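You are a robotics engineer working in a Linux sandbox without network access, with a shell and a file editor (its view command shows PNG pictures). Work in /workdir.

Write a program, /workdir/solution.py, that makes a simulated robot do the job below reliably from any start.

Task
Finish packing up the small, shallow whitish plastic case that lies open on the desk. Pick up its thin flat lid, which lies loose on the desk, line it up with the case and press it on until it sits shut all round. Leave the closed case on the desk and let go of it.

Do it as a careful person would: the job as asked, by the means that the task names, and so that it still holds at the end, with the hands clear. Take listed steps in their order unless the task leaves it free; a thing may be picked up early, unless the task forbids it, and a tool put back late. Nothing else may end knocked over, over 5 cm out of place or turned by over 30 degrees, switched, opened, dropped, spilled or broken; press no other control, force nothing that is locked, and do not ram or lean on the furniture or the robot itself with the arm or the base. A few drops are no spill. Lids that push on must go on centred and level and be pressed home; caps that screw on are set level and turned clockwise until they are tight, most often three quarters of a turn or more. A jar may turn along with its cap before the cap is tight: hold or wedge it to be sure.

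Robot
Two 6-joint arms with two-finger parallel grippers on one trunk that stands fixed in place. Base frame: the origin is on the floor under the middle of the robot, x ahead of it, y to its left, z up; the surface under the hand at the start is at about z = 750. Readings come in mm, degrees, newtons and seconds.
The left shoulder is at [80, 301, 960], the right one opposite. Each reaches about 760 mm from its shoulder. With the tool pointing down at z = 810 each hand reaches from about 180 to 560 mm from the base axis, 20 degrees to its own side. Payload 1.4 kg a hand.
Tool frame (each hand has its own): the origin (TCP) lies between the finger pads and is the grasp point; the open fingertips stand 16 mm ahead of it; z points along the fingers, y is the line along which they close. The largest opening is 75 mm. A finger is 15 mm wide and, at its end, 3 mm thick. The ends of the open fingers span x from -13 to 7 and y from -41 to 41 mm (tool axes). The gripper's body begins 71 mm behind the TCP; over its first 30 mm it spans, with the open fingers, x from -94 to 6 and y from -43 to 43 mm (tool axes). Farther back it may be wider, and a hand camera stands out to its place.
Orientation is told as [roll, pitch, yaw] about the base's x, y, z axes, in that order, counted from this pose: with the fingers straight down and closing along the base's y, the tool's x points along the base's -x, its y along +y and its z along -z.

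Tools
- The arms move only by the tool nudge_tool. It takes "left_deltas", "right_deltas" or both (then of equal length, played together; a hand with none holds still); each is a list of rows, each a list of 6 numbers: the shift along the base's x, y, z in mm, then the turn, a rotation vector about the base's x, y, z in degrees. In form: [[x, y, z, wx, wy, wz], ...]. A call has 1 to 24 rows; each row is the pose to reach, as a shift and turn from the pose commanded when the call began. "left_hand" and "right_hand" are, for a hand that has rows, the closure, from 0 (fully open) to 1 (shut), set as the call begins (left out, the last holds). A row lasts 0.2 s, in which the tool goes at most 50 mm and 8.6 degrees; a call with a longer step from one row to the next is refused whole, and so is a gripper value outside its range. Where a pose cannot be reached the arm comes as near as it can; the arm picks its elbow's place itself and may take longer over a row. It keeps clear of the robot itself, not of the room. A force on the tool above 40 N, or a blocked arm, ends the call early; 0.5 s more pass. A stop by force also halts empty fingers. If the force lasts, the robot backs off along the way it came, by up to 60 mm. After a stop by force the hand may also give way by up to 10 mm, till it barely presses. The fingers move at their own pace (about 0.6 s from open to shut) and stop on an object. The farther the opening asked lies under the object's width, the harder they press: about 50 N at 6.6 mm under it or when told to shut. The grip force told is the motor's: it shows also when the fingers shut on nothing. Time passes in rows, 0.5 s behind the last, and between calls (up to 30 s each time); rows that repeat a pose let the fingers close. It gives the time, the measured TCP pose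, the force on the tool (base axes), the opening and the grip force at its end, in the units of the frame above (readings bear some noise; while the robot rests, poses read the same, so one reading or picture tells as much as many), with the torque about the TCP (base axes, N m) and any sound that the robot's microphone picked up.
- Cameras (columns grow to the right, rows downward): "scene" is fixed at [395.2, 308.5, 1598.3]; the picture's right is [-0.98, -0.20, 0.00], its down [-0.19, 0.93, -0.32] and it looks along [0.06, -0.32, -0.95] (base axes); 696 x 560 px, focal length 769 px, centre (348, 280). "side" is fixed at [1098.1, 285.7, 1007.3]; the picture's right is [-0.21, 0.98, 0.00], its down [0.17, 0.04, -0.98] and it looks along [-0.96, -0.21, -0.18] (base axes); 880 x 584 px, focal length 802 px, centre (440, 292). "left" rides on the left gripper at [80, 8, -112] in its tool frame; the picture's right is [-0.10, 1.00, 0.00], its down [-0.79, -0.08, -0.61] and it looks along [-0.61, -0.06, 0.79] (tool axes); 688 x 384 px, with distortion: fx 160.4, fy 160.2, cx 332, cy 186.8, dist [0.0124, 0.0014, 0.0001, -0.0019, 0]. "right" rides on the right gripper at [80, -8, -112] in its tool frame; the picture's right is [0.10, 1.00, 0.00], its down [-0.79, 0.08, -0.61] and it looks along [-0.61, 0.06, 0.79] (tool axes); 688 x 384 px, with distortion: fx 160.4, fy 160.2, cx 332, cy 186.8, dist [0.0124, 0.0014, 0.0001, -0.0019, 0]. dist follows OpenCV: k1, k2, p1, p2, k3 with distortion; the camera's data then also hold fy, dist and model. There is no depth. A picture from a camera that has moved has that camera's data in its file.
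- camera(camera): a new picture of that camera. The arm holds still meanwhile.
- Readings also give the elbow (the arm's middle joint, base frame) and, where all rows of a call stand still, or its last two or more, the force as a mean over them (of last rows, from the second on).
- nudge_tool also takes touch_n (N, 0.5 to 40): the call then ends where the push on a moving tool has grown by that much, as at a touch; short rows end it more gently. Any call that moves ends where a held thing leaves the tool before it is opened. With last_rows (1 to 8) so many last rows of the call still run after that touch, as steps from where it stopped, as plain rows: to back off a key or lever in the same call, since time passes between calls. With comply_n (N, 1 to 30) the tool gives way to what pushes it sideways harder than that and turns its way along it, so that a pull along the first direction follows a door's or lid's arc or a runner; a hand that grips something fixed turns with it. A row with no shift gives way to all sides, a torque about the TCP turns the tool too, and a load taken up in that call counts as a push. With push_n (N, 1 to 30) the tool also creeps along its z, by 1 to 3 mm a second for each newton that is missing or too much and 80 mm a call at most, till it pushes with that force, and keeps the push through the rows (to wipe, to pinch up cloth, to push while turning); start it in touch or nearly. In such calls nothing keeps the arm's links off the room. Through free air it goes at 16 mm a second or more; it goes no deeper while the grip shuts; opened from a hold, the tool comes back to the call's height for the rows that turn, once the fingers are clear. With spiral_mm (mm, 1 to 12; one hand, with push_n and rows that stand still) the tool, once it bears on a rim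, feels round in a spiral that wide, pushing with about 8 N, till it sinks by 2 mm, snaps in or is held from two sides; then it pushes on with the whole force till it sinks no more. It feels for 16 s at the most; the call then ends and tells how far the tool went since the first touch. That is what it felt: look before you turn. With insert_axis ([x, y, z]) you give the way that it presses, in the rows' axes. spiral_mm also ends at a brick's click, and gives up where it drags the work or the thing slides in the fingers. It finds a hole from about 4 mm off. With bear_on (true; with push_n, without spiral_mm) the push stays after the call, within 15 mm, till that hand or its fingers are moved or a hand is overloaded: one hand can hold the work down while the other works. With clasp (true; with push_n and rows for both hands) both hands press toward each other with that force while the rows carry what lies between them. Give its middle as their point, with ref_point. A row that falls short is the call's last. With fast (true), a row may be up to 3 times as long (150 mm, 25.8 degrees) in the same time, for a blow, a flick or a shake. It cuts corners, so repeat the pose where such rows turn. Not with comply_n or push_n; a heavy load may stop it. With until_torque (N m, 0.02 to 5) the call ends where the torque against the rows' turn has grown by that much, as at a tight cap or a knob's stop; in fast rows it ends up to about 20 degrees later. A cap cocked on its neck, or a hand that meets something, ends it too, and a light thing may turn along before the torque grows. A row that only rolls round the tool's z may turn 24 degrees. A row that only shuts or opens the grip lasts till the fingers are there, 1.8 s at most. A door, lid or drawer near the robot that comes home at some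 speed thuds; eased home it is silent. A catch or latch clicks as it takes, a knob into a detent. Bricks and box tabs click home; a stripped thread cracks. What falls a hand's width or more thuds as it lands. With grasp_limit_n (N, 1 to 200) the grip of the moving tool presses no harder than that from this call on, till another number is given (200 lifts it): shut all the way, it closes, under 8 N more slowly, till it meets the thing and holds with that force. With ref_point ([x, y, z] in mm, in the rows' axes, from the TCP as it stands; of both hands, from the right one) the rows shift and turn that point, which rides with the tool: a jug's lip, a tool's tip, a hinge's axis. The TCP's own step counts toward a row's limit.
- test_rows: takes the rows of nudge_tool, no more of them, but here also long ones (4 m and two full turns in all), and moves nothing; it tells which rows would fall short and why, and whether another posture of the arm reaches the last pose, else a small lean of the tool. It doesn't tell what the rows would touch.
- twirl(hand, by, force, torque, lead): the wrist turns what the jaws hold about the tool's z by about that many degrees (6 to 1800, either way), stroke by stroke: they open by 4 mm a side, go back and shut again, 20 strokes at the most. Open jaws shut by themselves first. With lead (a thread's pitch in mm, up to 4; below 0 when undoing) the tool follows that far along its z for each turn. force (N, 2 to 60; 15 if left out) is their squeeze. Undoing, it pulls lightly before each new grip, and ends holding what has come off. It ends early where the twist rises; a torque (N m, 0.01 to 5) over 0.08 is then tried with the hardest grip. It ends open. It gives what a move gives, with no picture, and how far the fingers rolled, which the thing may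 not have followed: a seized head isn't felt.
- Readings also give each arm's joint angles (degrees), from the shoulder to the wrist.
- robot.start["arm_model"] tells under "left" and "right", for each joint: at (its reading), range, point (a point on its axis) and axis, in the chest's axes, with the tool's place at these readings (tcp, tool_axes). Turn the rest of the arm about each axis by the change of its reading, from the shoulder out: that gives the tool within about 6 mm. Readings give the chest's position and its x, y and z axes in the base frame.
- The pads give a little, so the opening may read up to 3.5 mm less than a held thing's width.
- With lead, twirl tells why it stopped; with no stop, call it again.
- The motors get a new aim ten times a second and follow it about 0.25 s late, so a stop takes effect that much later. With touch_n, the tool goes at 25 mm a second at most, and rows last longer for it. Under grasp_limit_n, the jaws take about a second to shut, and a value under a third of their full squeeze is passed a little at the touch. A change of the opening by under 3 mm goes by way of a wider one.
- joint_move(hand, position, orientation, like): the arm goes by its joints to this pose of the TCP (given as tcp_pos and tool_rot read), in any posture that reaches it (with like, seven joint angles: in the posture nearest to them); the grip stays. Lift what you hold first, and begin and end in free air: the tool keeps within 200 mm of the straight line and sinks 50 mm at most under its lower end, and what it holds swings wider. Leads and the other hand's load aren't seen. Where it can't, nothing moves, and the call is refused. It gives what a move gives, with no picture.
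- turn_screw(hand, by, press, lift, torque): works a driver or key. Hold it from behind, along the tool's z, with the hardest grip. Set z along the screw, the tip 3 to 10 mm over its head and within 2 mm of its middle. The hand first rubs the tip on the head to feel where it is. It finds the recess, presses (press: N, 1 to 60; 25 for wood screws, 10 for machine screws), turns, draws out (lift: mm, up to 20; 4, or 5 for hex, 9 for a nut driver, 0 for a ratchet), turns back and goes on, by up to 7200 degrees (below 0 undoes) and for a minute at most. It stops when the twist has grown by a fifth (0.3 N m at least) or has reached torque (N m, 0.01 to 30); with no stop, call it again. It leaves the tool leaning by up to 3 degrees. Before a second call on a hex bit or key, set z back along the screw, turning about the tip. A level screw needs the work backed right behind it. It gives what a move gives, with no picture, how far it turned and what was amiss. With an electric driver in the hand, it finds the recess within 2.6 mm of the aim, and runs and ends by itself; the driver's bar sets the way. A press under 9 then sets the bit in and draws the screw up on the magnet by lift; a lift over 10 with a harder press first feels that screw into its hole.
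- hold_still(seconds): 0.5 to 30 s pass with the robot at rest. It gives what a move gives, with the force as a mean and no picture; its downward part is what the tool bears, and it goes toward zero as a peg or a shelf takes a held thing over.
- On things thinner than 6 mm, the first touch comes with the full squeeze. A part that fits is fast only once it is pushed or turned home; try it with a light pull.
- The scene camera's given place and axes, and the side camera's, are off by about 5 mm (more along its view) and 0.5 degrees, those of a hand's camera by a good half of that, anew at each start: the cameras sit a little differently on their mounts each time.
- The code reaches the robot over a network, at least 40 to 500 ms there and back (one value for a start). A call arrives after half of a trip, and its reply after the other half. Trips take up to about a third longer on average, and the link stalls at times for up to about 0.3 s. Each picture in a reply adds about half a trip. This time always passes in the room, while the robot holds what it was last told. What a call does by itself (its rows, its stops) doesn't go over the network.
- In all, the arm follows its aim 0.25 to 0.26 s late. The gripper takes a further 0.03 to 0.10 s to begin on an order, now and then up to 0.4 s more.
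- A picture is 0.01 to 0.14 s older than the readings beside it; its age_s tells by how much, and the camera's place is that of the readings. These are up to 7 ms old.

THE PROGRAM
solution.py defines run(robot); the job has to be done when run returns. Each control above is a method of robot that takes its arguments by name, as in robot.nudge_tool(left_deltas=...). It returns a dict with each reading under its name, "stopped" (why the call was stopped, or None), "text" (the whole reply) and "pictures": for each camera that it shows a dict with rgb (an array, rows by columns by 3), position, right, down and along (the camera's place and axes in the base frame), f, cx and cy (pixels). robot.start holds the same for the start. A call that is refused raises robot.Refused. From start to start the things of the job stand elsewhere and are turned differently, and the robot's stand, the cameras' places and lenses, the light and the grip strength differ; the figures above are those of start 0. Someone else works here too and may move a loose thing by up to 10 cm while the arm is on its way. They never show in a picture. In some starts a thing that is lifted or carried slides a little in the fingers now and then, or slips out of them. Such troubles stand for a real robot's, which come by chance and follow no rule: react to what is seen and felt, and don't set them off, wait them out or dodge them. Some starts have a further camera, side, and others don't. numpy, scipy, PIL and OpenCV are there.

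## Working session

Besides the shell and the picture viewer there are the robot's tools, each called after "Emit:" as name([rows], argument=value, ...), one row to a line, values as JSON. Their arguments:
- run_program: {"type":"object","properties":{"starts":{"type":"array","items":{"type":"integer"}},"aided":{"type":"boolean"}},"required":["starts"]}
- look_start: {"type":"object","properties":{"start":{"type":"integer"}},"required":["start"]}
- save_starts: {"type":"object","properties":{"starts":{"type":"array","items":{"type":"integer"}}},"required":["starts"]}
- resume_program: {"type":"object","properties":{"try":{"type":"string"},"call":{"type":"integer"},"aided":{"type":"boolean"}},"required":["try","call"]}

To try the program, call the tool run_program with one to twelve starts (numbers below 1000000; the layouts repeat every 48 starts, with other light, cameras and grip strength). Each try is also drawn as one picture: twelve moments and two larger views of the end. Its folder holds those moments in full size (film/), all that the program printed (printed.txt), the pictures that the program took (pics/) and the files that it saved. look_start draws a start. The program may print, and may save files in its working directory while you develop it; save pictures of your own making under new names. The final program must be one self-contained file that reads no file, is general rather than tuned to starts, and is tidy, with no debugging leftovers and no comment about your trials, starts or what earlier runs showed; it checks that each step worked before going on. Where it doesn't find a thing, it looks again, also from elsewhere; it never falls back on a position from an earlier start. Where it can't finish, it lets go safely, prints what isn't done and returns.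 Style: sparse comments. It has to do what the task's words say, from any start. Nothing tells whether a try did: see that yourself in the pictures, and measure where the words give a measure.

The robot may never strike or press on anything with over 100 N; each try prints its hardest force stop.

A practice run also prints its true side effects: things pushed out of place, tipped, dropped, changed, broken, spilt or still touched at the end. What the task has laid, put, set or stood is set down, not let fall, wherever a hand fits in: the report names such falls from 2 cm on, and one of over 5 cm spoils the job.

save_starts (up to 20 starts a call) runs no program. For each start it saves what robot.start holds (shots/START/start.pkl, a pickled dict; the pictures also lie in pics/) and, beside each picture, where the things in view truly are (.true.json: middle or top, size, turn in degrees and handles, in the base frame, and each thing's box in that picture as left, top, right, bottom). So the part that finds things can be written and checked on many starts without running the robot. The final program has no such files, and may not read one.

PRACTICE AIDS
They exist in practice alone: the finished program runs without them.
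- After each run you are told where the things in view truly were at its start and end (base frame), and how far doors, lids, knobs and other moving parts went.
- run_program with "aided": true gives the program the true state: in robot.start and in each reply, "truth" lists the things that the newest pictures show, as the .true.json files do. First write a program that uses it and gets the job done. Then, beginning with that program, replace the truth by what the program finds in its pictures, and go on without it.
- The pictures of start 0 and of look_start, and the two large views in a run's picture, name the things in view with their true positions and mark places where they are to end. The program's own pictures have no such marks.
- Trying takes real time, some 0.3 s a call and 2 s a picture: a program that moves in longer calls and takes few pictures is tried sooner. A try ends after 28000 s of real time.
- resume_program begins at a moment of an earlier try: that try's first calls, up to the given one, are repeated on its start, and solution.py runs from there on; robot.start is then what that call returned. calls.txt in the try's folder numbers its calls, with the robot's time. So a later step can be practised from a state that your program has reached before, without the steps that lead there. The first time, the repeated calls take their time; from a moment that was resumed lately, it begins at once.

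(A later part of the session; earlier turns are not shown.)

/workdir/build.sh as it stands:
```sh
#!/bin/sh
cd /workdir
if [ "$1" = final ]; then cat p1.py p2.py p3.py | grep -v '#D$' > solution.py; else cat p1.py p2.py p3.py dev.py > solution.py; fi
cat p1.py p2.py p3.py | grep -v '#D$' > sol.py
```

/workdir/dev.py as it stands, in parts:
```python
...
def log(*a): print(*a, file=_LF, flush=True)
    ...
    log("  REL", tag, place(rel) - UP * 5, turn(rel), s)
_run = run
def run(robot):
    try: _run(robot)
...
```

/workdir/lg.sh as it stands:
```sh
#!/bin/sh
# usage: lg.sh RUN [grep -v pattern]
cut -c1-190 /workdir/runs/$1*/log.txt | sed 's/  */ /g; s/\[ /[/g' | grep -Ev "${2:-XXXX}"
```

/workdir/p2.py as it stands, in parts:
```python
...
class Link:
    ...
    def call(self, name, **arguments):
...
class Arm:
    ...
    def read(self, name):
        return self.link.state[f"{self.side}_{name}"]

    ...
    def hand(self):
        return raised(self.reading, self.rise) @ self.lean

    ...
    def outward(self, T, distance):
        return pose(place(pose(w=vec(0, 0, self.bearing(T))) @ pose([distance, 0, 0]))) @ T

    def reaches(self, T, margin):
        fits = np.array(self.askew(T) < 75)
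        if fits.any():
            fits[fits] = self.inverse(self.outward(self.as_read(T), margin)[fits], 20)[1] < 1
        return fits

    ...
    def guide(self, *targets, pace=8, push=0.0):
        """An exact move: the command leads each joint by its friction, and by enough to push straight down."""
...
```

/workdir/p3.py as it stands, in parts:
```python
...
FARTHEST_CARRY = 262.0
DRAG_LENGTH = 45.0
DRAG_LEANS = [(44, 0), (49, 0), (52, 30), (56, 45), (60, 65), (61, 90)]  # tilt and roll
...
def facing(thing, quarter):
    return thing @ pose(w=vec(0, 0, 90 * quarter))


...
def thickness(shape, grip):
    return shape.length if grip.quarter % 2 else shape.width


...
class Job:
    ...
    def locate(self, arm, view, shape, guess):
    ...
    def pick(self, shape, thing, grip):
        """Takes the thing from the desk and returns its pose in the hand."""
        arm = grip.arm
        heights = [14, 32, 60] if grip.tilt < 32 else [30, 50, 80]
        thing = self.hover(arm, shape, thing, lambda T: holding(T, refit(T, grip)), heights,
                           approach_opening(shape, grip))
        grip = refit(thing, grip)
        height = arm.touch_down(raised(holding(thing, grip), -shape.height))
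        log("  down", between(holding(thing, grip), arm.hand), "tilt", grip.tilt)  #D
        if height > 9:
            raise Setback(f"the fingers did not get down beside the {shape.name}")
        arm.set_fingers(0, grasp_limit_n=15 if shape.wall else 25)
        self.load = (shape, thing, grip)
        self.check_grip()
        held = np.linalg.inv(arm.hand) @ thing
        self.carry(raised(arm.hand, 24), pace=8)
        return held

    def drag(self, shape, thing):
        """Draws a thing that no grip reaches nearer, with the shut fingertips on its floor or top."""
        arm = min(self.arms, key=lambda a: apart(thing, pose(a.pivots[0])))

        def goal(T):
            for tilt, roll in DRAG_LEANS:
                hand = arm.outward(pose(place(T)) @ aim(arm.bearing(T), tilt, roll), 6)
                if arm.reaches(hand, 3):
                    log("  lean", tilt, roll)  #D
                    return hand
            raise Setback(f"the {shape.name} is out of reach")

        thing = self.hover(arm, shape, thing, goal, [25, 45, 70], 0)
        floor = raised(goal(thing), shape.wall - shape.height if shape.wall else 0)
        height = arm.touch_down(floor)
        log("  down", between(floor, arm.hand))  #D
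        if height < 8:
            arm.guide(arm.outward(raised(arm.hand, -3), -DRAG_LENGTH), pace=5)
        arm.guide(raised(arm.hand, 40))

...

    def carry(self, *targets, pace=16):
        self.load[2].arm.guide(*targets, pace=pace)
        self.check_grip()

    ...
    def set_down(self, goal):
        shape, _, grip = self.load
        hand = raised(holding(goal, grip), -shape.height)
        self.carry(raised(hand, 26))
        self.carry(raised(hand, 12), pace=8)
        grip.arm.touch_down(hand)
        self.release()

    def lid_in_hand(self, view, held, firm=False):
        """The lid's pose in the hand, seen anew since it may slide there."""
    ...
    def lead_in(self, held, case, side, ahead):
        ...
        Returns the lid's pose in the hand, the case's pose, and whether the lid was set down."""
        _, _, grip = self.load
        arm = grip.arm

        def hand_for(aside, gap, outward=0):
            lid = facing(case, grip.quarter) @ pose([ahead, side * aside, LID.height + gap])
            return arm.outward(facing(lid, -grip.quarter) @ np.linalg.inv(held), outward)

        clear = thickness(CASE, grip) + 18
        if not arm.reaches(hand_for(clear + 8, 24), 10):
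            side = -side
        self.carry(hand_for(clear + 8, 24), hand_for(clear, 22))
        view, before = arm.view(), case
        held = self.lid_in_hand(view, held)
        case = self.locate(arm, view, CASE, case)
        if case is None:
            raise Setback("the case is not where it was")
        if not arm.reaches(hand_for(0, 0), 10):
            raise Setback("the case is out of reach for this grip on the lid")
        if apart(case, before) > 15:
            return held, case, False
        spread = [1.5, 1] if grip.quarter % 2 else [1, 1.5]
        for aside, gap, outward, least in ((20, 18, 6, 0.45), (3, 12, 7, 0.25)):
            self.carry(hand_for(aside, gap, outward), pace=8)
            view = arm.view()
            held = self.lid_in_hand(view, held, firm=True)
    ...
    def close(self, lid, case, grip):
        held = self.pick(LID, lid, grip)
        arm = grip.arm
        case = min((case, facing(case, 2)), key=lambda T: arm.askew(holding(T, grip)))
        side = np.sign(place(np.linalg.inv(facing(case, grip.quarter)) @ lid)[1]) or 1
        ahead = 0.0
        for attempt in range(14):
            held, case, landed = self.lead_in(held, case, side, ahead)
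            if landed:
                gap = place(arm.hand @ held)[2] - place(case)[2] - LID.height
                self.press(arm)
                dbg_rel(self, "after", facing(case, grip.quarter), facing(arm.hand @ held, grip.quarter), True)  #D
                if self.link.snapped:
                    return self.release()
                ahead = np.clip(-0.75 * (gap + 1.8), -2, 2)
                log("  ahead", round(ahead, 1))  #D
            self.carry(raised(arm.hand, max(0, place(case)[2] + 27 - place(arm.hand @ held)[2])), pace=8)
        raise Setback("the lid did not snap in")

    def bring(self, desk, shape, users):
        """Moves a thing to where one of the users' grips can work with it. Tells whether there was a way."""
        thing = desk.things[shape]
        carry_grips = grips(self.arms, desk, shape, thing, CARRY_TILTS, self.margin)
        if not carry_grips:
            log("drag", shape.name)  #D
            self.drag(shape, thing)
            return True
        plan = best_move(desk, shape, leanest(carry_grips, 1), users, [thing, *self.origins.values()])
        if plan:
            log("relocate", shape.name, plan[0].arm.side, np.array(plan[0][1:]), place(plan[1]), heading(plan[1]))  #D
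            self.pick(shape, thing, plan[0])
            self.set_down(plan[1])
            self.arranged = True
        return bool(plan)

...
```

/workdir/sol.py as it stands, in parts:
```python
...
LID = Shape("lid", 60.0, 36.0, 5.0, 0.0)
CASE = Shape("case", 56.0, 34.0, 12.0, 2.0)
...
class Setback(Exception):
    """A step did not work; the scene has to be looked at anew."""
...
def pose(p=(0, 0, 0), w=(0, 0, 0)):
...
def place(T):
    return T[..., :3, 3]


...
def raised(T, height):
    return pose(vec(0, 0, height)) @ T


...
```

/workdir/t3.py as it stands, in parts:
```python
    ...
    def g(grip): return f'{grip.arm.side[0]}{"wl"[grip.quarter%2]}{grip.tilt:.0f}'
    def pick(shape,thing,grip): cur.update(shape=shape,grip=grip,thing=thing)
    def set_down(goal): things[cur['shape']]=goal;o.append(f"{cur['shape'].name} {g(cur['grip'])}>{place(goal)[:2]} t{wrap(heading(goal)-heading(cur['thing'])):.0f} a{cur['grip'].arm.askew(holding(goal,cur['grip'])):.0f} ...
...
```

Emit:
run_program(starts=[11,22,19,14,36,21], aided=true)

```text
start 11: the program ran to its end; ended at 71 s after 48 calls; force stops 0; side effects: none; picture: runs/023_start11/film.png
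truly, at the start (base frame, mm): small plastic case middle [547.0, -62.0, 756.0], turned 45.0 degrees; plastic case lid middle [474.0, -49.0, 752.0], turned -135.0 degrees; pen middle [573.0, -219.0, 755.0], turned -65.0 degrees; stubby screwdriver middle [629.0, -148.0, 766.0], turned -25.0 degrees
truly, at the end (base frame, mm): small plastic case middle [545.0, -61.0, 756.0], turned 44.0 degrees; kitchen scale middle [283.0, -594.0, 759.0], turned -135.0 degrees; kitchen scale tare button middle [183.0, -572.0, 769.0], slid to -0.0 (shut 0.0, open 2.0); cereal bowl middle [530.0, -544.0, 784.0], turned -135.0 degrees; dock power button middle [489.0, -645.0, 802.0], slid to -0.0 (shut 0.0, open 2.0); dock copy button middle [433.0, -701.0, 802.0], slid to -0.0 (shut 0.0, open 2.0); drive dock middle [481.0, -693.0, 776.0], turned -135.0 degrees; computer mouse middle [651.0, -396.0, 769.0], turned -129.0 degrees; pen middle [573.0, -219.0, 755.0], turned -65.0 degrees
truly, parts that move: kitchen scale tare button slides from 0 (shut) to 2 (open) mm: -0 at the start, -0 to -0 on the way, -0 at the end; dock power button slides from 0 (shut) to 2 (open) mm: -0 at the start, -0 to -0 on the way, -0 at the end; dock copy button slides from 0 (shut) to 2 (open) mm: -0 at the start, -0 to -0 on the way, -0 at the end; right control key slides from 0 (shut) to 4 (open) mm: -0 at the start, -0 to -0 on the way, -0 at the end; menu key slides from 0 (shut) to 4 (open) mm: -0 at the start, -0 to -0 on the way, -0 at the end; function key slides from 0 (shut) to 4 (open) mm: -0 at the start, -0 to -0 on the way, -0 at the end; right alt key slides from 0 (shut) to 4 (open) mm: -0 at the start, -0 to -0 on the way, -0 at the end; right shift key slides from 0 (shut)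 to 4 (open) mm: -0 at the start, -0 to -0 on the way, -0 at the end
The case is shut.

start 22: the program ran to its end; ended at 184 s after 97 calls; force stops 0; side effects: none; picture: runs/023_start22/film.png
truly, at the start (base frame, mm): small plastic case middle [468.0, 218.0, 756.0], turned -126.0 degrees; plastic case lid middle [438.0, -14.0, 752.0], turned -135.0 degrees; pen middle [537.0, -184.0, 755.0], turned -65.0 degrees; stubby screwdriver middle [594.0, -113.0, 766.0], turned -25.0 degrees
truly, at the end (base frame, mm): small plastic case middle [361.0, 55.0, 756.0], turned -136.0 degrees; kitchen scale middle [247.0, -559.0, 759.0], turned -135.0 degrees; kitchen scale tare button middle [148.0, -537.0, 769.0], slid to -0.0 (shut 0.0, open 2.0); dock power button middle [454.0, -610.0, 802.0], slid to -0.0 (shut 0.0, open 2.0); cereal bowl middle [495.0, -509.0, 784.0], turned -135.0 degrees; drive dock middle [445.0, -658.0, 776.0], turned -135.0 degrees; computer mouse middle [615.0, -361.0, 769.0], turned -129.0 degrees; pen middle [537.0, -184.0, 755.0], turned -65.0 degrees; plastic case lid middle [361.0, 55.0, 763.0], turned -134.0 degrees; sponge middle [682.0, -470.0, 766.0]
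truly, parts that move: dock power button slides from 0 (shut) to 2 (open) mm: -0 at the start, -0 to -0 on the way, -0 at the end; kitchen scale tare button slides from 0 (shut) to 2 (open) mm: -0 at the start, -0 to -0 on the way, -0 at the end; menu key slides from 0 (shut) to 4 (open) mm: -0 at the start, -0 to -0 on the way, -0 at the end; function key slides from 0 (shut) to 4 (open) mm: -0 at the start, -0 to -0 on the way, -0 at the end; right control key slides from 0 (shut) to 4 (open) mm: -0 at the start, -0 to -0 on the way, -0 at the end; right alt key slides from 0 (shut) to 4 (open) mm: -0 at the start, -0 to -0 on the way, -0 at the end; space key slides from 0 (shut) to 4 (open) mm: -0 at the start, -0 to -0 on the way, -0 at the end; right shift key slides from 0 (shut) to 4 (open) mm: -0 at the start, -0 to -0 on the way, -0 at the end
Setback: the case is not where it was.
Setback: the case is not where it was.
The case is shut.

start 19: the program ran to its end; ended at 98 s after 53 calls; force stops 0; side effects: none; picture: runs/023_start19/film.png
truly, at the start (base frame, mm): small plastic case middle [593.0, 156.0, 756.0], turned 60.0 degrees; plastic case lid middle [438.0, -85.0, 752.0], turned -135.0 degrees; pen middle [537.0, -255.0, 755.0], turned -65.0 degrees; stubby screwdriver middle [594.0, -184.0, 766.0], turned -25.0 degrees; right control key middle [673.0, -312.0, 775.0], slid to -0.0 (shut 0.0, open 4.0); menu key middle [688.0, -293.0, 775.0], slid to -0.0 (shut 0.0, open 4.0)
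truly, at the end (base frame, mm): small plastic case middle [421.0, 10.0, 756.0], turned 83.0 degrees; kitchen scale middle [247.0, -629.0, 759.0], turned -135.0 degrees; kitchen scale tare button middle [148.0, -607.0, 769.0], slid to -0.0 (shut 0.0, open 2.0); cereal bowl middle [495.0, -580.0, 784.0], turned -135.0 degrees; drive dock middle [445.0, -728.0, 776.0], turned -135.0 degrees; computer mouse middle [615.0, -431.0, 769.0], turned -129.0 degrees; pen middle [537.0, -255.0, 755.0], turned -65.0 degrees
truly, parts that move: right control key slides from 0 (shut) to 4 (open) mm: -0 at the start, -0 to -0 on the way, -0 at the end; menu key slides from 0 (shut) to 4 (open) mm: -0 at the start, -0 to -0 on the way, -0 at the end; left control key slides from 0 (shut) to 4 (open) mm: -0 at the start, -0 to -0 on the way, -0 at the end; system key slides from 0 (shut) to 4 (open) mm: -0 at the start, -0 to -0 on the way, -0 at the end; left alt key slides from 0 (shut) to 4 (open) mm: -0 at the start, -0 to -0 on the way, -0 at the end; left shift key slides from 0 (shut) to 4 (open) mm: -0 at the start, -0 to -0 on the way, -0 at the end; z key slides from 0 (shut) to 4 (open) mm: -0 at the start, -0 to -0 on the way, -0 at the end; x key slides from 0 (shut) to 4 (open) mm: -0 at the start, -0 to -0 on the way, -0 at the end
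The case is shut.

start 14: the program ran to its end; ended at 218 s after 116 calls; force stops 0; side effects: none; picture: runs/023_start14/film.png
truly, at the start (base frame, mm): small plastic case middle [549.0, 185.0, 756.0], turned -164.0 degrees; plastic case lid middle [509.0, -14.0, 752.0], turned -135.0 degrees; pen middle [608.0, -184.0, 755.0], turned -65.0 degrees
truly, at the end (base frame, mm): small plastic case middle [420.0, 38.0, 756.0], turned -152.0 degrees; kitchen scale tare button middle [219.0, -537.0, 769.0], slid to -0.0 (shut 0.0, open 2.0); kitchen scale middle [318.0, -559.0, 759.0], turned -135.0 degrees; cereal bowl middle [566.0, -509.0, 784.0], turned -135.0 degrees; drive dock middle [516.0, -658.0, 776.0], turned -135.0 degrees
truly, parts that move: dock copy button slides from 0 (shut) to 2 (open) mm: -0 at the start, -0 to -0 on the way, -0 at the end; dock power button slides from 0 (shut) to 2 (open) mm: -0 at the start, -0 to -0 on the way, -0 at the end; left alt key slides from 0 (shut) to 4 (open) mm: -0 at the start, -0 to -0 on the way, -0 at the end; system key slides from 0 (shut) to 4 (open) mm: -0 at the start, -0 to -0 on the way, -0 at the end; left control key slides from 0 (shut) to 4 (open) mm: -0 at the start, -0 to -0 on the way, -0 at the end; space key slides from 0 (shut) to 4 (open) mm: -0 at the start, -0 to -0 on the way, -0 at the end; z key slides from 0 (shut) to 4 (open) mm: -0 at the start, -0 to -0 on the way, -0 at the end; x key slides from 0 (shut) to 4 (open) mm: -0 at the start, -0 to -0 on the way, -0 at the end
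Setback: the case is not where it was.
Setback: the case is not where it was.
Setback: the case is not where it was.
The case is shut.

start 36: the program ran to its end; ended at 110 s after 51 calls; force stops 0; side effects: none; picture: runs/023_start36/film.png
truly, at the start (base frame, mm): small plastic case middle [519.0, 107.0, 756.0], turned -165.0 degrees; plastic case lid middle [509.0, -85.0, 752.0], turned -135.0 degrees; pen middle [608.0, -255.0, 755.0], turned -65.0 degrees; stubby screwdriver middle [665.0, -184.0, 766.0], turned -25.0 degrees; right control key middle [744.0, -312.0, 775.0], slid to -0.0 (shut 0.0, open 4.0); menu key middle [759.0, -293.0, 775.0], slid to -0.0 (shut 0.0, open 4.0); computer mouse middle [686.0, -431.0, 769.0], turned -129.0 degrees
truly, at the end (base frame, mm): small plastic case middle [439.0, -26.0, 756.0], turned -145.0 degrees; kitchen scale tare button middle [218.0, -607.0, 769.0], slid to -0.0 (shut 0.0, open 2.0); kitchen scale middle [318.0, -629.0, 759.0], turned -135.0 degrees; cereal bowl middle [566.0, -580.0, 784.0], turned -135.0 degrees; drive dock middle [516.0, -728.0, 776.0], turned -135.0 degrees; pen middle [608.0, -255.0, 755.0], turned -65.0 degrees
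truly, parts that move: right control key slides from 0 (shut) to 4 (open) mm: -0 at the start, -0 to -0 on the way, -0 at the end; menu key slides from 0 (shut) to 4 (open) mm: -0 at the start, -0 to -0 on the way, -0 at the end; dock power button slides from 0 (shut) to 2 (open) mm: -0 at the start, -0 to -0 on the way, -0 at the end; dock copy button slides from 0 (shut) to 2 (open) mm: -0 at the start, -0 to -0 on the way, -0 at the end; system key slides from 0 (shut) to 4 (open) mm: -0 at the start, -0 to -0 on the way, -0 at the end; left control key slides from 0 (shut) to 4 (open) mm: -0 at the start, -0 to -0 on the way, -0 at the end; left alt key slides from 0 (shut) to 4 (open) mm: -0 at the start, -0 to -0 on the way, -0 at the end; space key slides from 0 (shut) to 4 (open) mm: -0 at the start, -0 to -0 on the way, -0 at the end
The case is shut.

start 21: the program ran to its end; ended at 120 s after 58 calls; force stops 0; side effects: none; picture: runs/023_start21/film.png
truly, at the start (base frame, mm): small plastic case middle [605.0, 269.0, 756.0], turned 8.0 degrees; plastic case lid middle [474.0, 21.0, 752.0], turned -135.0 degrees; pen middle [573.0, -148.0, 755.0], turned -65.0 degrees; stubby screwdriver middle [629.0, -78.0, 766.0], turned -25.0 degrees; right control key middle [709.0, -205.0, 775.0], slid to -0.0 (shut 0.0, open 4.0); menu key middle [723.0, -187.0, 775.0], slid to -0.0 (shut 0.0, open 4.0)
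truly, at the end (base frame, mm): small plastic case middle [494.0, 122.0, 756.0], turned 71.0 degrees; kitchen scale middle [283.0, -523.0, 759.0], turned -135.0 degrees; kitchen scale tare button middle [183.0, -501.0, 769.0], slid to -0.0 (shut 0.0, open 2.0); dock copy button middle [433.0, -631.0, 802.0], slid to -0.0 (shut 0.0, open 2.0); dock power button middle [489.0, -574.0, 802.0], slid to -0.0 (shut 0.0, open 2.0); cereal bowl middle [530.0, -474.0, 784.0], turned -135.0 degrees; drive dock middle [481.0, -622.0, 776.0], turned -135.0 degrees; plastic case lid middle [494.0, 122.0, 763.0], turned -110.0 degrees; computer mouse middle [651.0, -325.0, 769.0], turned -129.0 degrees
truly, parts that move: right control key slides from 0 (shut) to 4 (open) mm: -0 at the start, -0 to -0 on the way, -0 at the end; menu key slides from 0 (shut) to 4 (open) mm: -0 at the start, -0 to -0 on the way, -0 at the end; dock copy button slides from 0 (shut) to 2 (open) mm: -0 at the start, -0 to -0 on the way, -0 at the end; dock power button slides from 0 (shut) to 2 (open) mm: -0 at the start, -0 to -0 on the way, -0 at the end; left control key slides from 0 (shut) to 4 (open) mm: -0 at the start, -0 to -0 on the way, -0 at the end; system key slides from 0 (shut) to 4 (open) mm: -0 at the start, -0 to -0 on the way, -0 at the end; left alt key slides from 0 (shut) to 4 (open) mm: -0 at the start, -0 to -0 on the way, -0 at the end; left shift key slides from 0 (shut) to 4 (open) mm: -0 at the start, -0 to -0 on the way, -0 at the end
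Setback: the case is not where it was.
The case is shut.
```

```bash
cd /workdir && cat > sm.sh <<'E'
#!/bin/sh
# short summary of runs matching $1
for d in /workdir/runs/$1*; do echo "== $(basename $d)"; /workdir/lg.sh $(basename $d)/../$(basename $d) XXXX 2>/dev/null >/dev/null; cut -c1-190 $d/log.txt | sed 's/  */ /g; s/\[ /[/g; s/array//g' | grep -E "${2:-REL land|SNAP|SETBACK|relocate|direct|drag|ahead|!!|survey}" | grep -v "heard: snap"; done
E
chmod +x sm.sh; ./sm.sh 023
```

```text
== 023_start11
survey {'lid': ([473.7, -53.2, 755. , 45. ]), 'case': ([545.2, -63.8, 762. , 45. ])}
direct right [0. 20. -0.] 23
 REL land [-0.7 1.5 -1.8] [0.1 0.1 0.1] TRUE [-2.9 2.8 0.5] yaw 0 tilt 1 case [548 -61 756]
SNAP False 20
 ahead 0.0
 REL land [-1.5 0.9 -1.2] [0.4 0.2 0. ] TRUE [-0. 0. -0.5] yaw 0 tilt 0 case [546 -60 756]
SNAP True 14
survey {'lid': ([549.4, -62.4, 755. , 45. ])}
== 023_start14
survey {'lid': ([507. , -4.4, 755. , 45. ]), 'case': ([548.1, 194.9, 762. , 15. ])}
relocate case left [3. 6. -0.] [420. 15. 762.] 41.18055981573673
survey {'lid': ([507. , -4.4, 755. , 45. ]), 'case': ([422.3, 33.7, 762. , 40. ])}
direct right [0. 18. -0.] 19
SETBACK the case is not where it was
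survey {'lid': ([504.8, -8. , 755. , 45. ]), 'case': ([417.7, 40.7, 762. , 32. ])}
direct right [0. 22. -0.] 24
SETBACK the case is not where it was
survey {'lid': ([504.8, -9.4, 755. , 45. ]), 'case': ([416.4, 46.8, 762. , 30. ])}
direct right [0. 24. -0.] 26
SETBACK the case is not where it was
survey {'lid': ([501.3, -11.5, 755. , 45. ]), 'case': ([416.4, 46.8, 762. , 30. ])}
direct right [0. 24. -0.] 26
 REL land [0.7 0.6 0.3] [-0.1 -0.3 0.1] TRUE [-0. -0. 0.5] yaw 1 tilt 1 case [420 38 756]
SNAP True 14
survey {'lid': ([419. , 48.3, 755. , 30. ])}
== 023_start19
survey {'lid': ([437.7, -75.2, 755. , 45. ]), 'case': ([592.3, 161.9, 762. , 60. ])}
relocate case left [3. 21. -0.] [420. 15. 762.] 81.18592516570965
survey {'lid': ([437.7, -75.2, 755. , 45. ]), 'case': ([421.2, 17.6, 762. , 83. ])}
direct right [0. 6. -0.] 10
 REL land [0.6 0.9 -1.6] [0.2 -0.1 -0. ] TRUE [0.1 -1. -0.5] yaw -1 tilt 1 case [420 10 756]
SNAP True 14
survey {'lid': ([419.9, 15.8, 755. , 80. ])}
== 023_start21
survey {'lid': ([480.1, 30.9, 755. , 45. ]), 'case': ([612.4, 277.3, 762. , 8. ])}
relocate case left [0. 21. -0.] [510. 120. 762.] 28.169171892511017
SETBACK the case is not where it was
survey {'lid': ([480.1, 30.9, 755. , 45. ]), 'case': ([569.1, 217.1, 762. , 10. ])}
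relocate case left [3. 12. -0.] [495. 120. 762.] 67.490207122333
survey {'lid': ([480.1, 30.9, 755. , 45. ]), 'case': ([500.8, 130.1, 762. , 70. ])}
direct left [3. 10. -0.] 26
 REL land [-0.6 -0.5 -2.8] [-0. 0.3 -0.1] TRUE [-0. -0. 0.5] yaw -1 tilt 2 case [493 122 756]
SNAP True 14
survey {'lid': ([503. , 130.3, 755. , 70. ])}
== 023_start22
survey {'lid': ([429.2, -14.3, 755. , 45. ]), 'case': ([459.7, 219. , 762. , 52. ])}
relocate case left [3. 6. -0.] [360. 45. 762.] 48.99338160914946
survey {'lid': ([429.2, -14.3, 755. , 45. ]), 'case': ([351.4, 56.4, 762. , 45. ])}
direct right [0. 6. -0.] 7
SETBACK the case is not where it was
survey {'lid': ([435.5, -15.1, 755. , 45. ]), 'case': ([351.4, 56.4, 762. , 45. ])}
direct right [0. 8. -0.] 9
SETBACK the case is not where it was
survey {'lid': ([437.7, -18.6, 755. , 45. ]), 'case': ([351.4, 56.4, 762. , 45. ])}
direct right [0. 8. -0.] 9
 REL land [-1.7 -0.5 -0.6] [-0.2 0.4 -0.1] TRUE [-0. 0. -0.5] yaw 2 tilt 1 case [361 55 756]
SNAP True 14
survey {'lid': ([348.6, 57.8, 755. , 45. ])}
== 023_start36
survey {'lid': ([507.7, -90. , 755. , 45. ]), 'case': ([517.4, 100.7, 762. , 15. ])}
relocate case left [3. 9. -0.] [435. -30. 762.] 35.746643538716015
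survey {'lid': ([507.7, -90. , 755. , 45. ]), 'case': ([437.3, -31. , 762. , 35. ])}
direct right [0. 8. -0.] 10
 REL land [-0.8 -0.8 0.1] [-0. 0.2 -0.1] TRUE [0. -0. -0.5] yaw 0 tilt 0 case [439 -26 756]
SNAP True 14
survey {'lid': ([437.4, -34.6, 755. , 35. ])}
```

```bash
cd /workdir; ./lg.sh 023_start14 | sed -n '/direct right \[0. 18/,/direct right \[0. 24/p' | grep -v "sight lid\| off " | cut -c1-130 | head -48; ./lg.sh 023_start22 | grep -B6 SETBACK | cut -c1-130
```

```text
direct right [0. 18. -0.] 19
 r t52.4 [484.9 -19.4 867.7] lag [-1.2 -1.2 2.7 -0.3 0.1 -0.3] Fz -1.6 op 58.0
 r t53.8 [507.4 -3.7 821. ] lag [0.4 0.8 6. -0.1 -0.2 -0.3] Fz 2.3 op 58.0
 [pic 5 right t53.8]
 r t57.0 [524.4 -19. 787.3] lag [-0.9 0.3 5.2 -0.2 -0.3 -0.2] Fz 1.8 op 58.0
 [pic 6 right t57.0]
 r t59.8 [525.6 -18.2 770.3] lag [2.9 2. 9.6 0.1 -1.3 -0.1] Fz 1.8 op 58.0
 [pic 7 right t59.8]
 r t63.3 [524.7 -16.5 751.5] lag [1.9 0.6 12.6 0.6 -0.5 0.1] Fz 3.4 op 58.0
 down [1.7 1.9 -3.5 0.4 -0.5 -0. ] tilt 22.0
 r t65.9 [525.8 -13.7 751.1] lag [3. 3.4 12.2 0.9 -0.6 0.3] Fz 2.8 op 35.1
 r t67.6 [525.6 -15. 772.5] lag [-2.8 -2. -11. -0.3 1. 0.1] Fz -1.4 op 35.1
 r t69.5 [452.4 -6.8 777. ] lag [-7. -6.5 -11.4 -0.7 1.3 0.3] Fz -1.9 op 35.1
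 [pic 8 right t69.5]
 held q 0.92 0.81 [1.1 2.6 1.6 0.1 -0.5 0.3]
 sight case rough 0.36 q 0.67 [449.1 51.4 760.7] [-3.4 -10.7 29. ]
SETBACK the case is not where it was
 r t72.7 [456.2 -3.3 784.1] lag [2. 0.9 -3.5 0. 0.2 0. ] Fz -1.2 op 35.1
 r t74.7 [521.9 -21. 771.9] lag [0.2 -0.4 1.2 -0.2 0.2 -0.3] Fz 1.1 op 35.1
 r t76.0 [520.9 -19.1 763.8] lag [-3.5 -3. -3.5 -0.4 1.1 0.2] Fz -1.1 op 35.1
 r t77.6 [523.1 -18.8 751.3] lag [2.8 1.5 15.7 0.5 -0.5 0.3] Fz 3.7 op 35.1
 r t79.0 [528.7 -24.4 751.7] lag [8.4 -4.1 16.1 0.2 -1.5 -0.6] Fz 3.9 op 58.1
 r t81.1 [527.3 -25.2 786. ] lag [-1.8 -4.6 -14.1 -1.1 1.2 -0.1] Fz -1.3 op 58.2
 r t82.7 [488.9 -49.2 851.3] lag [-4.4 -4. -13.7 -0.8 1.3 0. ] Fz -3.3 op 58.2
 r t86.9 [276.2 -450.2 939. ] lag [3.1 -1.2 -1. -0. -0.2 -0.1] Fz 0.9 op 58.2
 [pic 9 scene t86.9]
survey {'lid': array([504.8, -8. , 755. , 45. ]), 'case': array([417.7, 40.7, 762. , 32. ])}
direct right [0. 22. -0.] 24
 r t94.9 [481.7 -22.4 867.9] lag [-2.3 -0.7 2.9 -0.1 -0. -0.2] Fz 0.1 op 58.2
 r t96.3 [506.3 -5.5 823.2] lag [1.5 2.5 8.2 0.2 -0.6 -0.2] Fz 2.3 op 58.2
 [pic 10 right t96.3]
 r t98.9 [521.5 -22.1 788.8] lag [-1.1 0.7 6.7 -0.3 0.1 -0.3] Fz 0.9 op 58.2
 [pic 11 right t98.9]
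 r t101.1 [522.6 -23.3 768.1] lag [2.1 1.2 7.4 0.2 -0.7 -0.3] Fz 0.8 op 58.2
 [pic 12 right t101.1]
 r t103.9 [520.2 -22.3 750.4] lag [2.7 -0.1 14.7 0.2 -0.3 0.2] Fz 3.8 op 57.9
 down [-1.2 -0.2 -4.6 -0.2 0.3 0.1] tilt 22.0
 r t106.3 [523.5 -19.9 750.2] lag [6. 2.3 14.5 0.8 -1. 0.1] Fz 3.0 op 35.0
 r t108.0 [522.9 -21.1 772.1] lag [-2.3 -3.4 -10.5 -0.5 1.1 -0. ] Fz -0.6 op 35.0
 r t110.1 [440.8 -6.5 774.1] lag [-7.5 -6.2 -5.7 -0.8 1.3 0.3] Fz -0.1 op 35.0
 [pic 13 right t110.1]
 held q 0.98 0.98 [-0.1 0.5 0.4 -0.6 -0.6 -0.4]
 sight case rough 0.37 q 0.51 [435.8 43.4 764.5] [-1.6 -3.3 30.7]
SETBACK the case is not where it was
 r t113.0 [442.7 -5.6 778.9] lag [-0.3 -1.2 -8.6 0.1 0.5 0. ] Fz -0.4 op 35.0
 r t115.0 [521.9 -23.1 774.9] lag [1.9 1.2 4.2 0. -0.4 -0.2] Fz -0.4 op 35.0
 r t116.3 [523.1 -20. 767.1] lag [2.8 0.9 6.4 0.4 -0.6 0.2] Fz 1.0 op 35.0
 r t118.1 [523.2 -21.9 750.1] lag [4.1 2.7 14.4 0.4 -1.3 0. ] Fz 4.3 op 35.0
 r t66.5 [444.7 -26.3 752.4] lag [0.5 1.1 15.9 0.2 -0.6 -0.2] Fz 5.1 op 35.3
 r t68.2 [443.6 -28.4 773.3] lag [-3.4 -3.1 -10.5 -0.8 1. -0.1] Fz -1.9 op 35.3
 r t70.4 [387.1 16.1 783.2] lag [0.9 -2.6 -2.7 -0. 0.6 0. ] Fz -0.4 op 35.3
 [pic 8 right t70.4]
 held q 0.95 0.95 [1.4 -2.9 -0.6 0.7 -0.4 0.1]
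 sight case rough 0.37 q 0.44 [363.5 49.6 764.1] [0.2 0.6 43.7]
SETBACK the case is not where it was
--
 r t108.1 [450.4 -26. 752.2] lag [1.6 2. 15.7 0.3 -0.7 0.3] Fz 4.4 op 35.2
 r t109.8 [450.4 -26.1 775.4] lag [-2.4 -1.1 -8.3 -0.4 0.4 0.1] Fz -0.6 op 35.2
 r t111.9 [387.5 18.4 783.6] lag [0.9 -1.3 -1.4 0.2 0.2 0.1] Fz -0.3 op 35.2
 [pic 13 right t111.9]
 held q 0.95 0.95 [1.4 -2.2 -0.7 0.2 -0.4 -1.1]
 sight case rough 0.39 q 0.63 [369.2 44.4 762.9] [-0.2 -0.4 43.6]
SETBACK the case is not where it was
```

```bash
cd /workdir && python3 - <<'E'
s=open('p3.py').read()
s=s.replace('''        """Takes the thing from the desk and returns its pose in the hand."""
        arm = grip.arm
''','''        """Takes the thing from the desk. Returns its pose in the hand and how far off the scene picture was."""
        arm, expected = grip.arm, thing
''')
s=s.replace('''        self.carry(raised(arm.hand, 24), pace=8)
        return held
''','''        self.carry(raised(arm.hand, CARRY_HEIGHT - shape.height), pace=8)
        return held, pose(place(thing) - place(expected))
''')
s=s.replace("DRAG_LENGTH = 45.0","CARRY_HEIGHT = 42.0\nDRAG_LENGTH = 45.0")
s=s.replace("def carry(self, *targets, pace=16)","def carry(self, *targets, pace=12)")
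s=s.replace("        self.carry(raised(hand, 26))\n","        self.carry(raised(hand, CARRY_HEIGHT - shape.height))\n")
s=s.replace('''            self.pick(shape, thing, plan[0])
            self.set_down(plan[1])
''','''            _, shift = self.pick(shape, thing, plan[0])
            self.set_down(shift @ plan[1])
''')
s=s.replace('''        held = self.pick(LID, lid, grip)
        arm = grip.arm
        case = min((case, facing(case, 2)), key''','''        held, shift = self.pick(LID, lid, grip)
        arm = grip.arm
        case = shift @ min((case, facing(case, 2)), key''')
a=s.index("        clear = thickness(CASE, grip) + 18"); b=s.index("        if not arm.reaches(hand_for(0, 0), 10)")
s=s[:a]+'''        clear, before = thickness(CASE, grip) + 24, case
        for aside in (clear, clear + 30, -clear - 15, None):
            if aside is None:
                raise Setback("the case is not where it was")
            if arm.reaches(hand_for(aside * 1.1, 26), 10):
                self.carry(hand_for(aside * 1.1, 26), hand_for(aside, 26))
                view = arm.view()
                held = self.lid_in_hand(view, held)
                seen = self.locate(arm, view, CASE, case)
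                if seen is not None:
                    case, side = seen, side * np.sign(aside)
                    break
'''+s[b:]
s=s.replace("place(case)[2] + 27 - place","place(case)[2] + 30 - place")
s=s.replace('''        if height < 8:
            arm.guide(arm.outward(raised(arm.hand, -3), -DRAG_LENGTH), pace=5)
''','''        dbg_side(self)  #D
        if height < shape.height + 4:
            arm.guide(arm.outward(raised(arm.hand, -3), -DRAG_LENGTH), pace=5)
            dbg_side(self)  #D
''')
open('p3.py','w').write(s)
s=open('dev.py').read()
s=s.replace("_run = run\n",'''def dbg_side(job):
    cam = "side" if "side" in job.link.robot.start["pictures"] else "scene"
    job.link.call("camera", camera=cam)
    log("  TRUTH", [(x["centre"], x["yaw"], x["tilt"]) for x in job.link.state.get("truth", []) if "case" in x["name"]])
_run = run
''')
open('dev.py','w').write(s)
s=open('t3.py').read()
s=s.replace("cur.update(shape=shape,grip=grip,thing=thing)","cur.update(shape=shape,grip=grip,thing=thing);return None,np.eye(4)")
open('t3.py','w').write(s)
E
./build.sh dev; for s in 1 7 18 20 26 29 30 31 34; do ls shots/$s/pics | grep -c side; done | xargs
```

```text
3 3 3 3 3 3 3 3 3
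```

Emit:
run_program(starts=[1,7,26,29,31], aided=true)

```text
start 1: the program ran to its end; ended at 146 s after 77 calls; force stops 0; side effects: none; picture: runs/024_start1/film.png
truly, at the start (base frame, mm): small plastic case middle [684.0, 20.0, 756.0], turned -49.0 degrees; plastic case lid middle [438.0, -85.0, 752.0], turned -135.0 degrees; pen middle [537.0, -255.0, 755.0], turned -65.0 degrees; stubby screwdriver middle [594.0, -184.0, 766.0], turned -25.0 degrees; right control key middle [673.0, -312.0, 775.0], slid to -0.0 (shut 0.0, open 4.0); menu key middle [688.0, -293.0, 775.0], slid to -0.0 (shut 0.0, open 4.0); function key middle [703.0, -274.0, 775.0], slid to -0.0 (shut 0.0, open 4.0); computer mouse middle [615.0, -431.0, 769.0], turned -129.0 degrees; right shift key middle [697.0, -312.0, 776.0], slid to -0.0 (shut 0.0, open 4.0); right alt key middle [717.0, -255.0, 775.0], slid to -0.0 (shut 0.0, open 4.0); slash key middle [719.0, -284.0, 775.0], slid to -0.0 (shut 0.0, open 4.0); enter key middle [709.0, -328.0, 776.0], slid to -0.0 (shut 0.0, open 4.0); full stop key middle [731.0, -269.0, 775.0], slid to -0.0 (shut 0.0, open 4.0); quote key middle [728.0, -303.0, 776.0], slid to -0.0 (shut 0.0, open 4.0); comma key middle [742.0, -254.0, 775.0], slid to -0.0 (shut 0.0, open 4.0); semicolon key middle [740.0, -288.0, 776.0], slid to -0.0 (shut 0.0, open 4.0)
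truly, at the end (base frame, mm): small plastic case middle [444.0, -5.0, 756.0], turned -2.0 degrees; kitchen scale middle [247.0, -629.0, 759.0], turned -135.0 degrees; kitchen scale tare button middle [148.0, -607.0, 769.0], slid to -0.0 (shut 0.0, open 2.0); cereal bowl middle [495.0, -580.0, 784.0], turned -135.0 degrees; dock copy button middle [397.0, -737.0, 802.0], slid to -0.0 (shut 0.0, open 2.0); drive dock middle [445.0, -728.0, 776.0], turned -135.0 degrees; computer mouse middle [615.0, -431.0, 769.0], turned -129.0 degrees; pen middle [537.0, -255.0, 755.0], turned -65.0 degrees
truly, parts that move: right control key slides from 0 (shut) to 4 (open) mm: -0 at the start, -0 to -0 on the way, -0 at the end; menu key slides from 0 (shut) to 4 (open) mm: -0 at the start, -0 to -0 on the way, -0 at the end; function key slides from 0 (shut) to 4 (open) mm: -0 at the start, -0 to -0 on the way, -0 at the end; right shift key slides from 0 (shut) to 4 (open) mm: -0 at the start, -0 to -0 on the way, -0 at the end; right alt key slides from 0 (shut) to 4 (open) mm: -0 at the start, -0 to -0 on the way, -0 at the end; slash key slides from 0 (shut) to 4 (open) mm: -0 at the start, -0 to -0 on the way, -0 at the end; enter key slides from 0 (shut) to 4 (open) mm: -0 at the start, -0 to -0 on the way, -0 at the end; full stop key slides from 0 (shut) to 4 (open) mm: -0 at the start, -0 to -0 on the way, -0 at the end
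The case is shut.

start 7: the program ran to its end; ended at 221 s after 91 calls; force stops 1, the hardest at 40 N; side effects: none; picture: runs/024_start7/film.png
truly, at the start (base frame, mm): small plastic case middle [718.0, 52.0, 756.0], turned 66.0 degrees; plastic case lid middle [474.0, -49.0, 752.0], turned -135.0 degrees; pen middle [573.0, -219.0, 755.0], turned -65.0 degrees; stubby screwdriver middle [629.0, -148.0, 766.0], turned -25.0 degrees; computer mouse middle [651.0, -396.0, 769.0], turned -129.0 degrees; right control key middle [709.0, -276.0, 775.0], slid to -0.0 (shut 0.0, open 4.0); menu key middle [723.0, -258.0, 775.0], slid to -0.0 (shut 0.0, open 4.0); function key middle [738.0, -239.0, 775.0], slid to -0.0 (shut 0.0, open 4.0); right shift key middle [732.0, -277.0, 776.0], slid to -0.0 (shut 0.0, open 4.0); cereal bowl middle [530.0, -544.0, 784.0], turned -135.0 degrees; right alt key middle [752.0, -220.0, 775.0], slid to -0.0 (shut 0.0, open 4.0); enter key middle [744.0, -292.0, 776.0], slid to -0.0 (shut 0.0, open 4.0)
truly, at the end (base frame, mm): small plastic case middle [477.0, 56.0, 756.0], turned 39.0 degrees; kitchen scale tare button middle [183.0, -572.0, 769.0], slid to -0.0 (shut 0.0, open 2.0); kitchen scale middle [283.0, -594.0, 759.0], turned -135.0 degrees; cereal bowl middle [530.0, -544.0, 784.0], turned -135.0 degrees; drive dock middle [481.0, -693.0, 776.0], turned -135.0 degrees; computer mouse middle [651.0, -396.0, 769.0], turned -129.0 degrees; pen middle [573.0, -219.0, 755.0], turned -65.0 degrees
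truly, parts that move: right control key slides from 0 (shut) to 4 (open) mm: -0 at the start, -0 to -0 on the way, -0 at the end; menu key slides from 0 (shut) to 4 (open) mm: -0 at the start, -0 to -0 on the way, -0 at the end; function key slides from 0 (shut) to 4 (open) mm: -0 at the start, -0 to -0 on the way, -0 at the end; right shift key slides from 0 (shut) to 4 (open) mm: -0 at the start, -0 to -0 on the way, -0 at the end; right alt key slides from 0 (shut) to 4 (open) mm: -0 at the start, -0 to -0 on the way, -0 at the end; enter key slides from 0 (shut) to 4 (open) mm: -0 at the start, -0 to -0 on the way, -0 at the end; kitchen scale tare button slides from 0 (shut) to 2 (open) mm: -0 at the start, -0 to -0 on the way, -0 at the end; dock power button slides from 0 (shut) to 2 (open) mm: -0 at the start, -0 to -0 on the way, -0 at the end
Setback: the left arm was stopped: stopped in row 9 (left hand): the force on the tool passed its limit at 40 N (the readings are from after the stop); the commanded pose is now the measured one.
The case is shut.

start 26: the program ran to its end; ended at 255 s after 132 calls; force stops 0; side effects: none; picture: runs/024_start26/film.png
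truly, at the start (base frame, mm): small plastic case middle [735.0, 99.0, 756.0], turned 98.0 degrees; plastic case lid middle [509.0, -14.0, 752.0], turned -135.0 degrees; pen middle [608.0, -184.0, 755.0], turned -65.0 degrees; stubby screwdriver middle [665.0, -113.0, 766.0], turned -25.0 degrees
truly, at the end (base frame, mm): small plastic case middle [539.0, 81.0, 756.0], turned 63.0 degrees; kitchen scale tare button middle [218.0, -537.0, 769.0], slid to -0.0 (shut 0.0, open 2.0); kitchen scale middle [318.0, -559.0, 759.0], turned -135.0 degrees; cereal bowl middle [566.0, -509.0, 784.0], turned -135.0 degrees; drive dock middle [516.0, -658.0, 776.0], turned -135.0 degrees
truly, parts that move: kitchen scale tare button slides from 0 (shut) to 2 (open) mm: -0 at the start, -0 to -0 on the way, -0 at the end; dock copy button slides from 0 (shut) to 2 (open) mm: -0 at the start, -0 to -0 on the way, -0 at the end; dock power button slides from 0 (shut) to 2 (open) mm: -0 at the start, -0 to -0 on the way, -0 at the end; system key slides from 0 (shut) to 4 (open) mm: -0 at the start, -0 to -0 on the way, -0 at the end; left control key slides from 0 (shut) to 4 (open) mm: -0 at the start, -0 to -0 on the way, -0 at the end; left alt key slides from 0 (shut) to 4 (open) mm: -0 at the start, -0 to -0 on the way, -0 at the end; left shift key slides from 0 (shut) to 4 (open) mm: -0 at the start, -0 to -0 on the way, -0 at the end; z key slides from 0 (shut) to 4 (open) mm: -0 at the start, -0 to -0 on the way, -0 at the end
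The case is shut.

start 29: the program ran to its end; ended at 211 s after 112 calls; force stops 0; side effects: none; picture: runs/024_start29/film.png
truly, at the start (base frame, mm): small plastic case middle [735.0, 58.0, 756.0], turned -106.0 degrees; plastic case lid middle [509.0, -14.0, 752.0], turned -135.0 degrees; pen middle [608.0, -184.0, 755.0], turned -65.0 degrees; stubby screwdriver middle [665.0, -113.0, 766.0], turned -25.0 degrees; computer mouse middle [686.0, -361.0, 769.0], turned -129.0 degrees; right control key middle [744.0, -241.0, 775.0], slid to -0.0 (shut 0.0, open 4.0); menu key middle [759.0, -222.0, 775.0], slid to -0.0 (shut 0.0, open 4.0); cereal bowl middle [566.0, -509.0, 784.0], turned -135.0 degrees; kitchen scale tare button middle [218.0, -537.0, 769.0], slid to -0.0 (shut 0.0, open 2.0); kitchen scale middle [318.0, -559.0, 759.0], turned -135.0 degrees; function key middle [773.0, -203.0, 775.0], slid to -0.0 (shut 0.0, open 4.0); right shift key middle [768.0, -241.0, 776.0], slid to -0.0 (shut 0.0, open 4.0)
truly, at the end (base frame, mm): small plastic case middle [538.0, -103.0, 756.0], turned -138.0 degrees; kitchen scale tare button middle [218.0, -537.0, 769.0], slid to -0.0 (shut 0.0, open 2.0); kitchen scale middle [318.0, -559.0, 759.0], turned -135.0 degrees; cereal bowl middle [566.0, -509.0, 784.0], turned -135.0 degrees; drive dock middle [516.0, -658.0, 776.0], turned -135.0 degrees
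truly, parts that move: right control key slides from 0 (shut) to 4 (open) mm: -0 at the start, -0 to -0 on the way, -0 at the end; menu key slides from 0 (shut) to 4 (open) mm: -0 at the start, -0 to -0 on the way, -0 at the end; kitchen scale tare button slides from 0 (shut) to 2 (open) mm: -0 at the start, -0 to -0 on the way, -0 at the end; function key slides from 0 (shut) to 4 (open) mm: -0 at the start, -0 to -0 on the way, -0 at the end; right shift key slides from 0 (shut) to 4 (open) mm: -0 at the start, -0 to -0 on the way, -0 at the end; dock copy button slides from 0 (shut) to 2 (open) mm: -0 at the start, -0 to -0 on the way, -0 at the end; dock power button slides from 0 (shut) to 2 (open) mm: -0 at the start, -0 to -0 on the way, -0 at the end; system key slides from 0 (shut) to 4 (open) mm: -0 at the start, -0 to -0 on the way, -0 at the end
The case is shut.

start 31: the program ran to its end; ended at 159 s after 69 calls; force stops 0; side effects: none; picture: runs/024_start31/film.png
truly, at the start (base frame, mm): small plastic case middle [747.0, 171.0, 756.0], turned 10.0 degrees; plastic case lid middle [544.0, -49.0, 752.0], turned -135.0 degrees; pen middle [644.0, -219.0, 755.0], turned -65.0 degrees; stubby screwdriver middle [700.0, -148.0, 766.0], turned -25.0 degrees
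truly, at the end (base frame, mm): small plastic case middle [514.0, 64.0, 756.0], turned -24.0 degrees; kitchen scale tare button middle [254.0, -572.0, 769.0], slid to -0.0 (shut 0.0, open 2.0); kitchen scale middle [354.0, -594.0, 759.0], turned -135.0 degrees; dock power button middle [560.0, -645.0, 802.0], slid to -0.0 (shut 0.0, open 2.0); cereal bowl middle [601.0, -544.0, 784.0], turned -135.0 degrees; drive dock middle [552.0, -693.0, 776.0], turned -135.0 degrees
truly, parts that move: kitchen scale tare button slides from 0 (shut) to 2 (open) mm: -0 at the start, -0 to -0 on the way, -0 at the end; dock copy button slides from 0 (shut) to 2 (open) mm: -0 at the start, -0 to -0 on the way, -0 at the end; dock power button slides from 0 (shut) to 2 (open) mm: -0 at the start, -0 to -0 on the way, -0 at the end; left control key slides from 0 (shut) to 4 (open) mm: -0 at the start, -0 to -0 on the way, -0 at the end; system key slides from 0 (shut) to 4 (open) mm: -0 at the start, -0 to -0 on the way, -0 at the end; left alt key slides from 0 (shut) to 4 (open) mm: -0 at the start, -0 to -0 on the way, -0 at the end; left shift key slides from 0 (shut) to 4 (open) mm: -0 at the start, -0 to -0 on the way, -0 at the end; z key slides from 0 (shut) to 4 (open) mm: -0 at the start, -0 to -0 on the way, -0 at the end
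Setback: there is no place to work at.
Setback: there is no place to work at.
Setback: there is no place to work at.
Setback: there is no place to work at.
Not done: the lid is not pressed onto the case.
```

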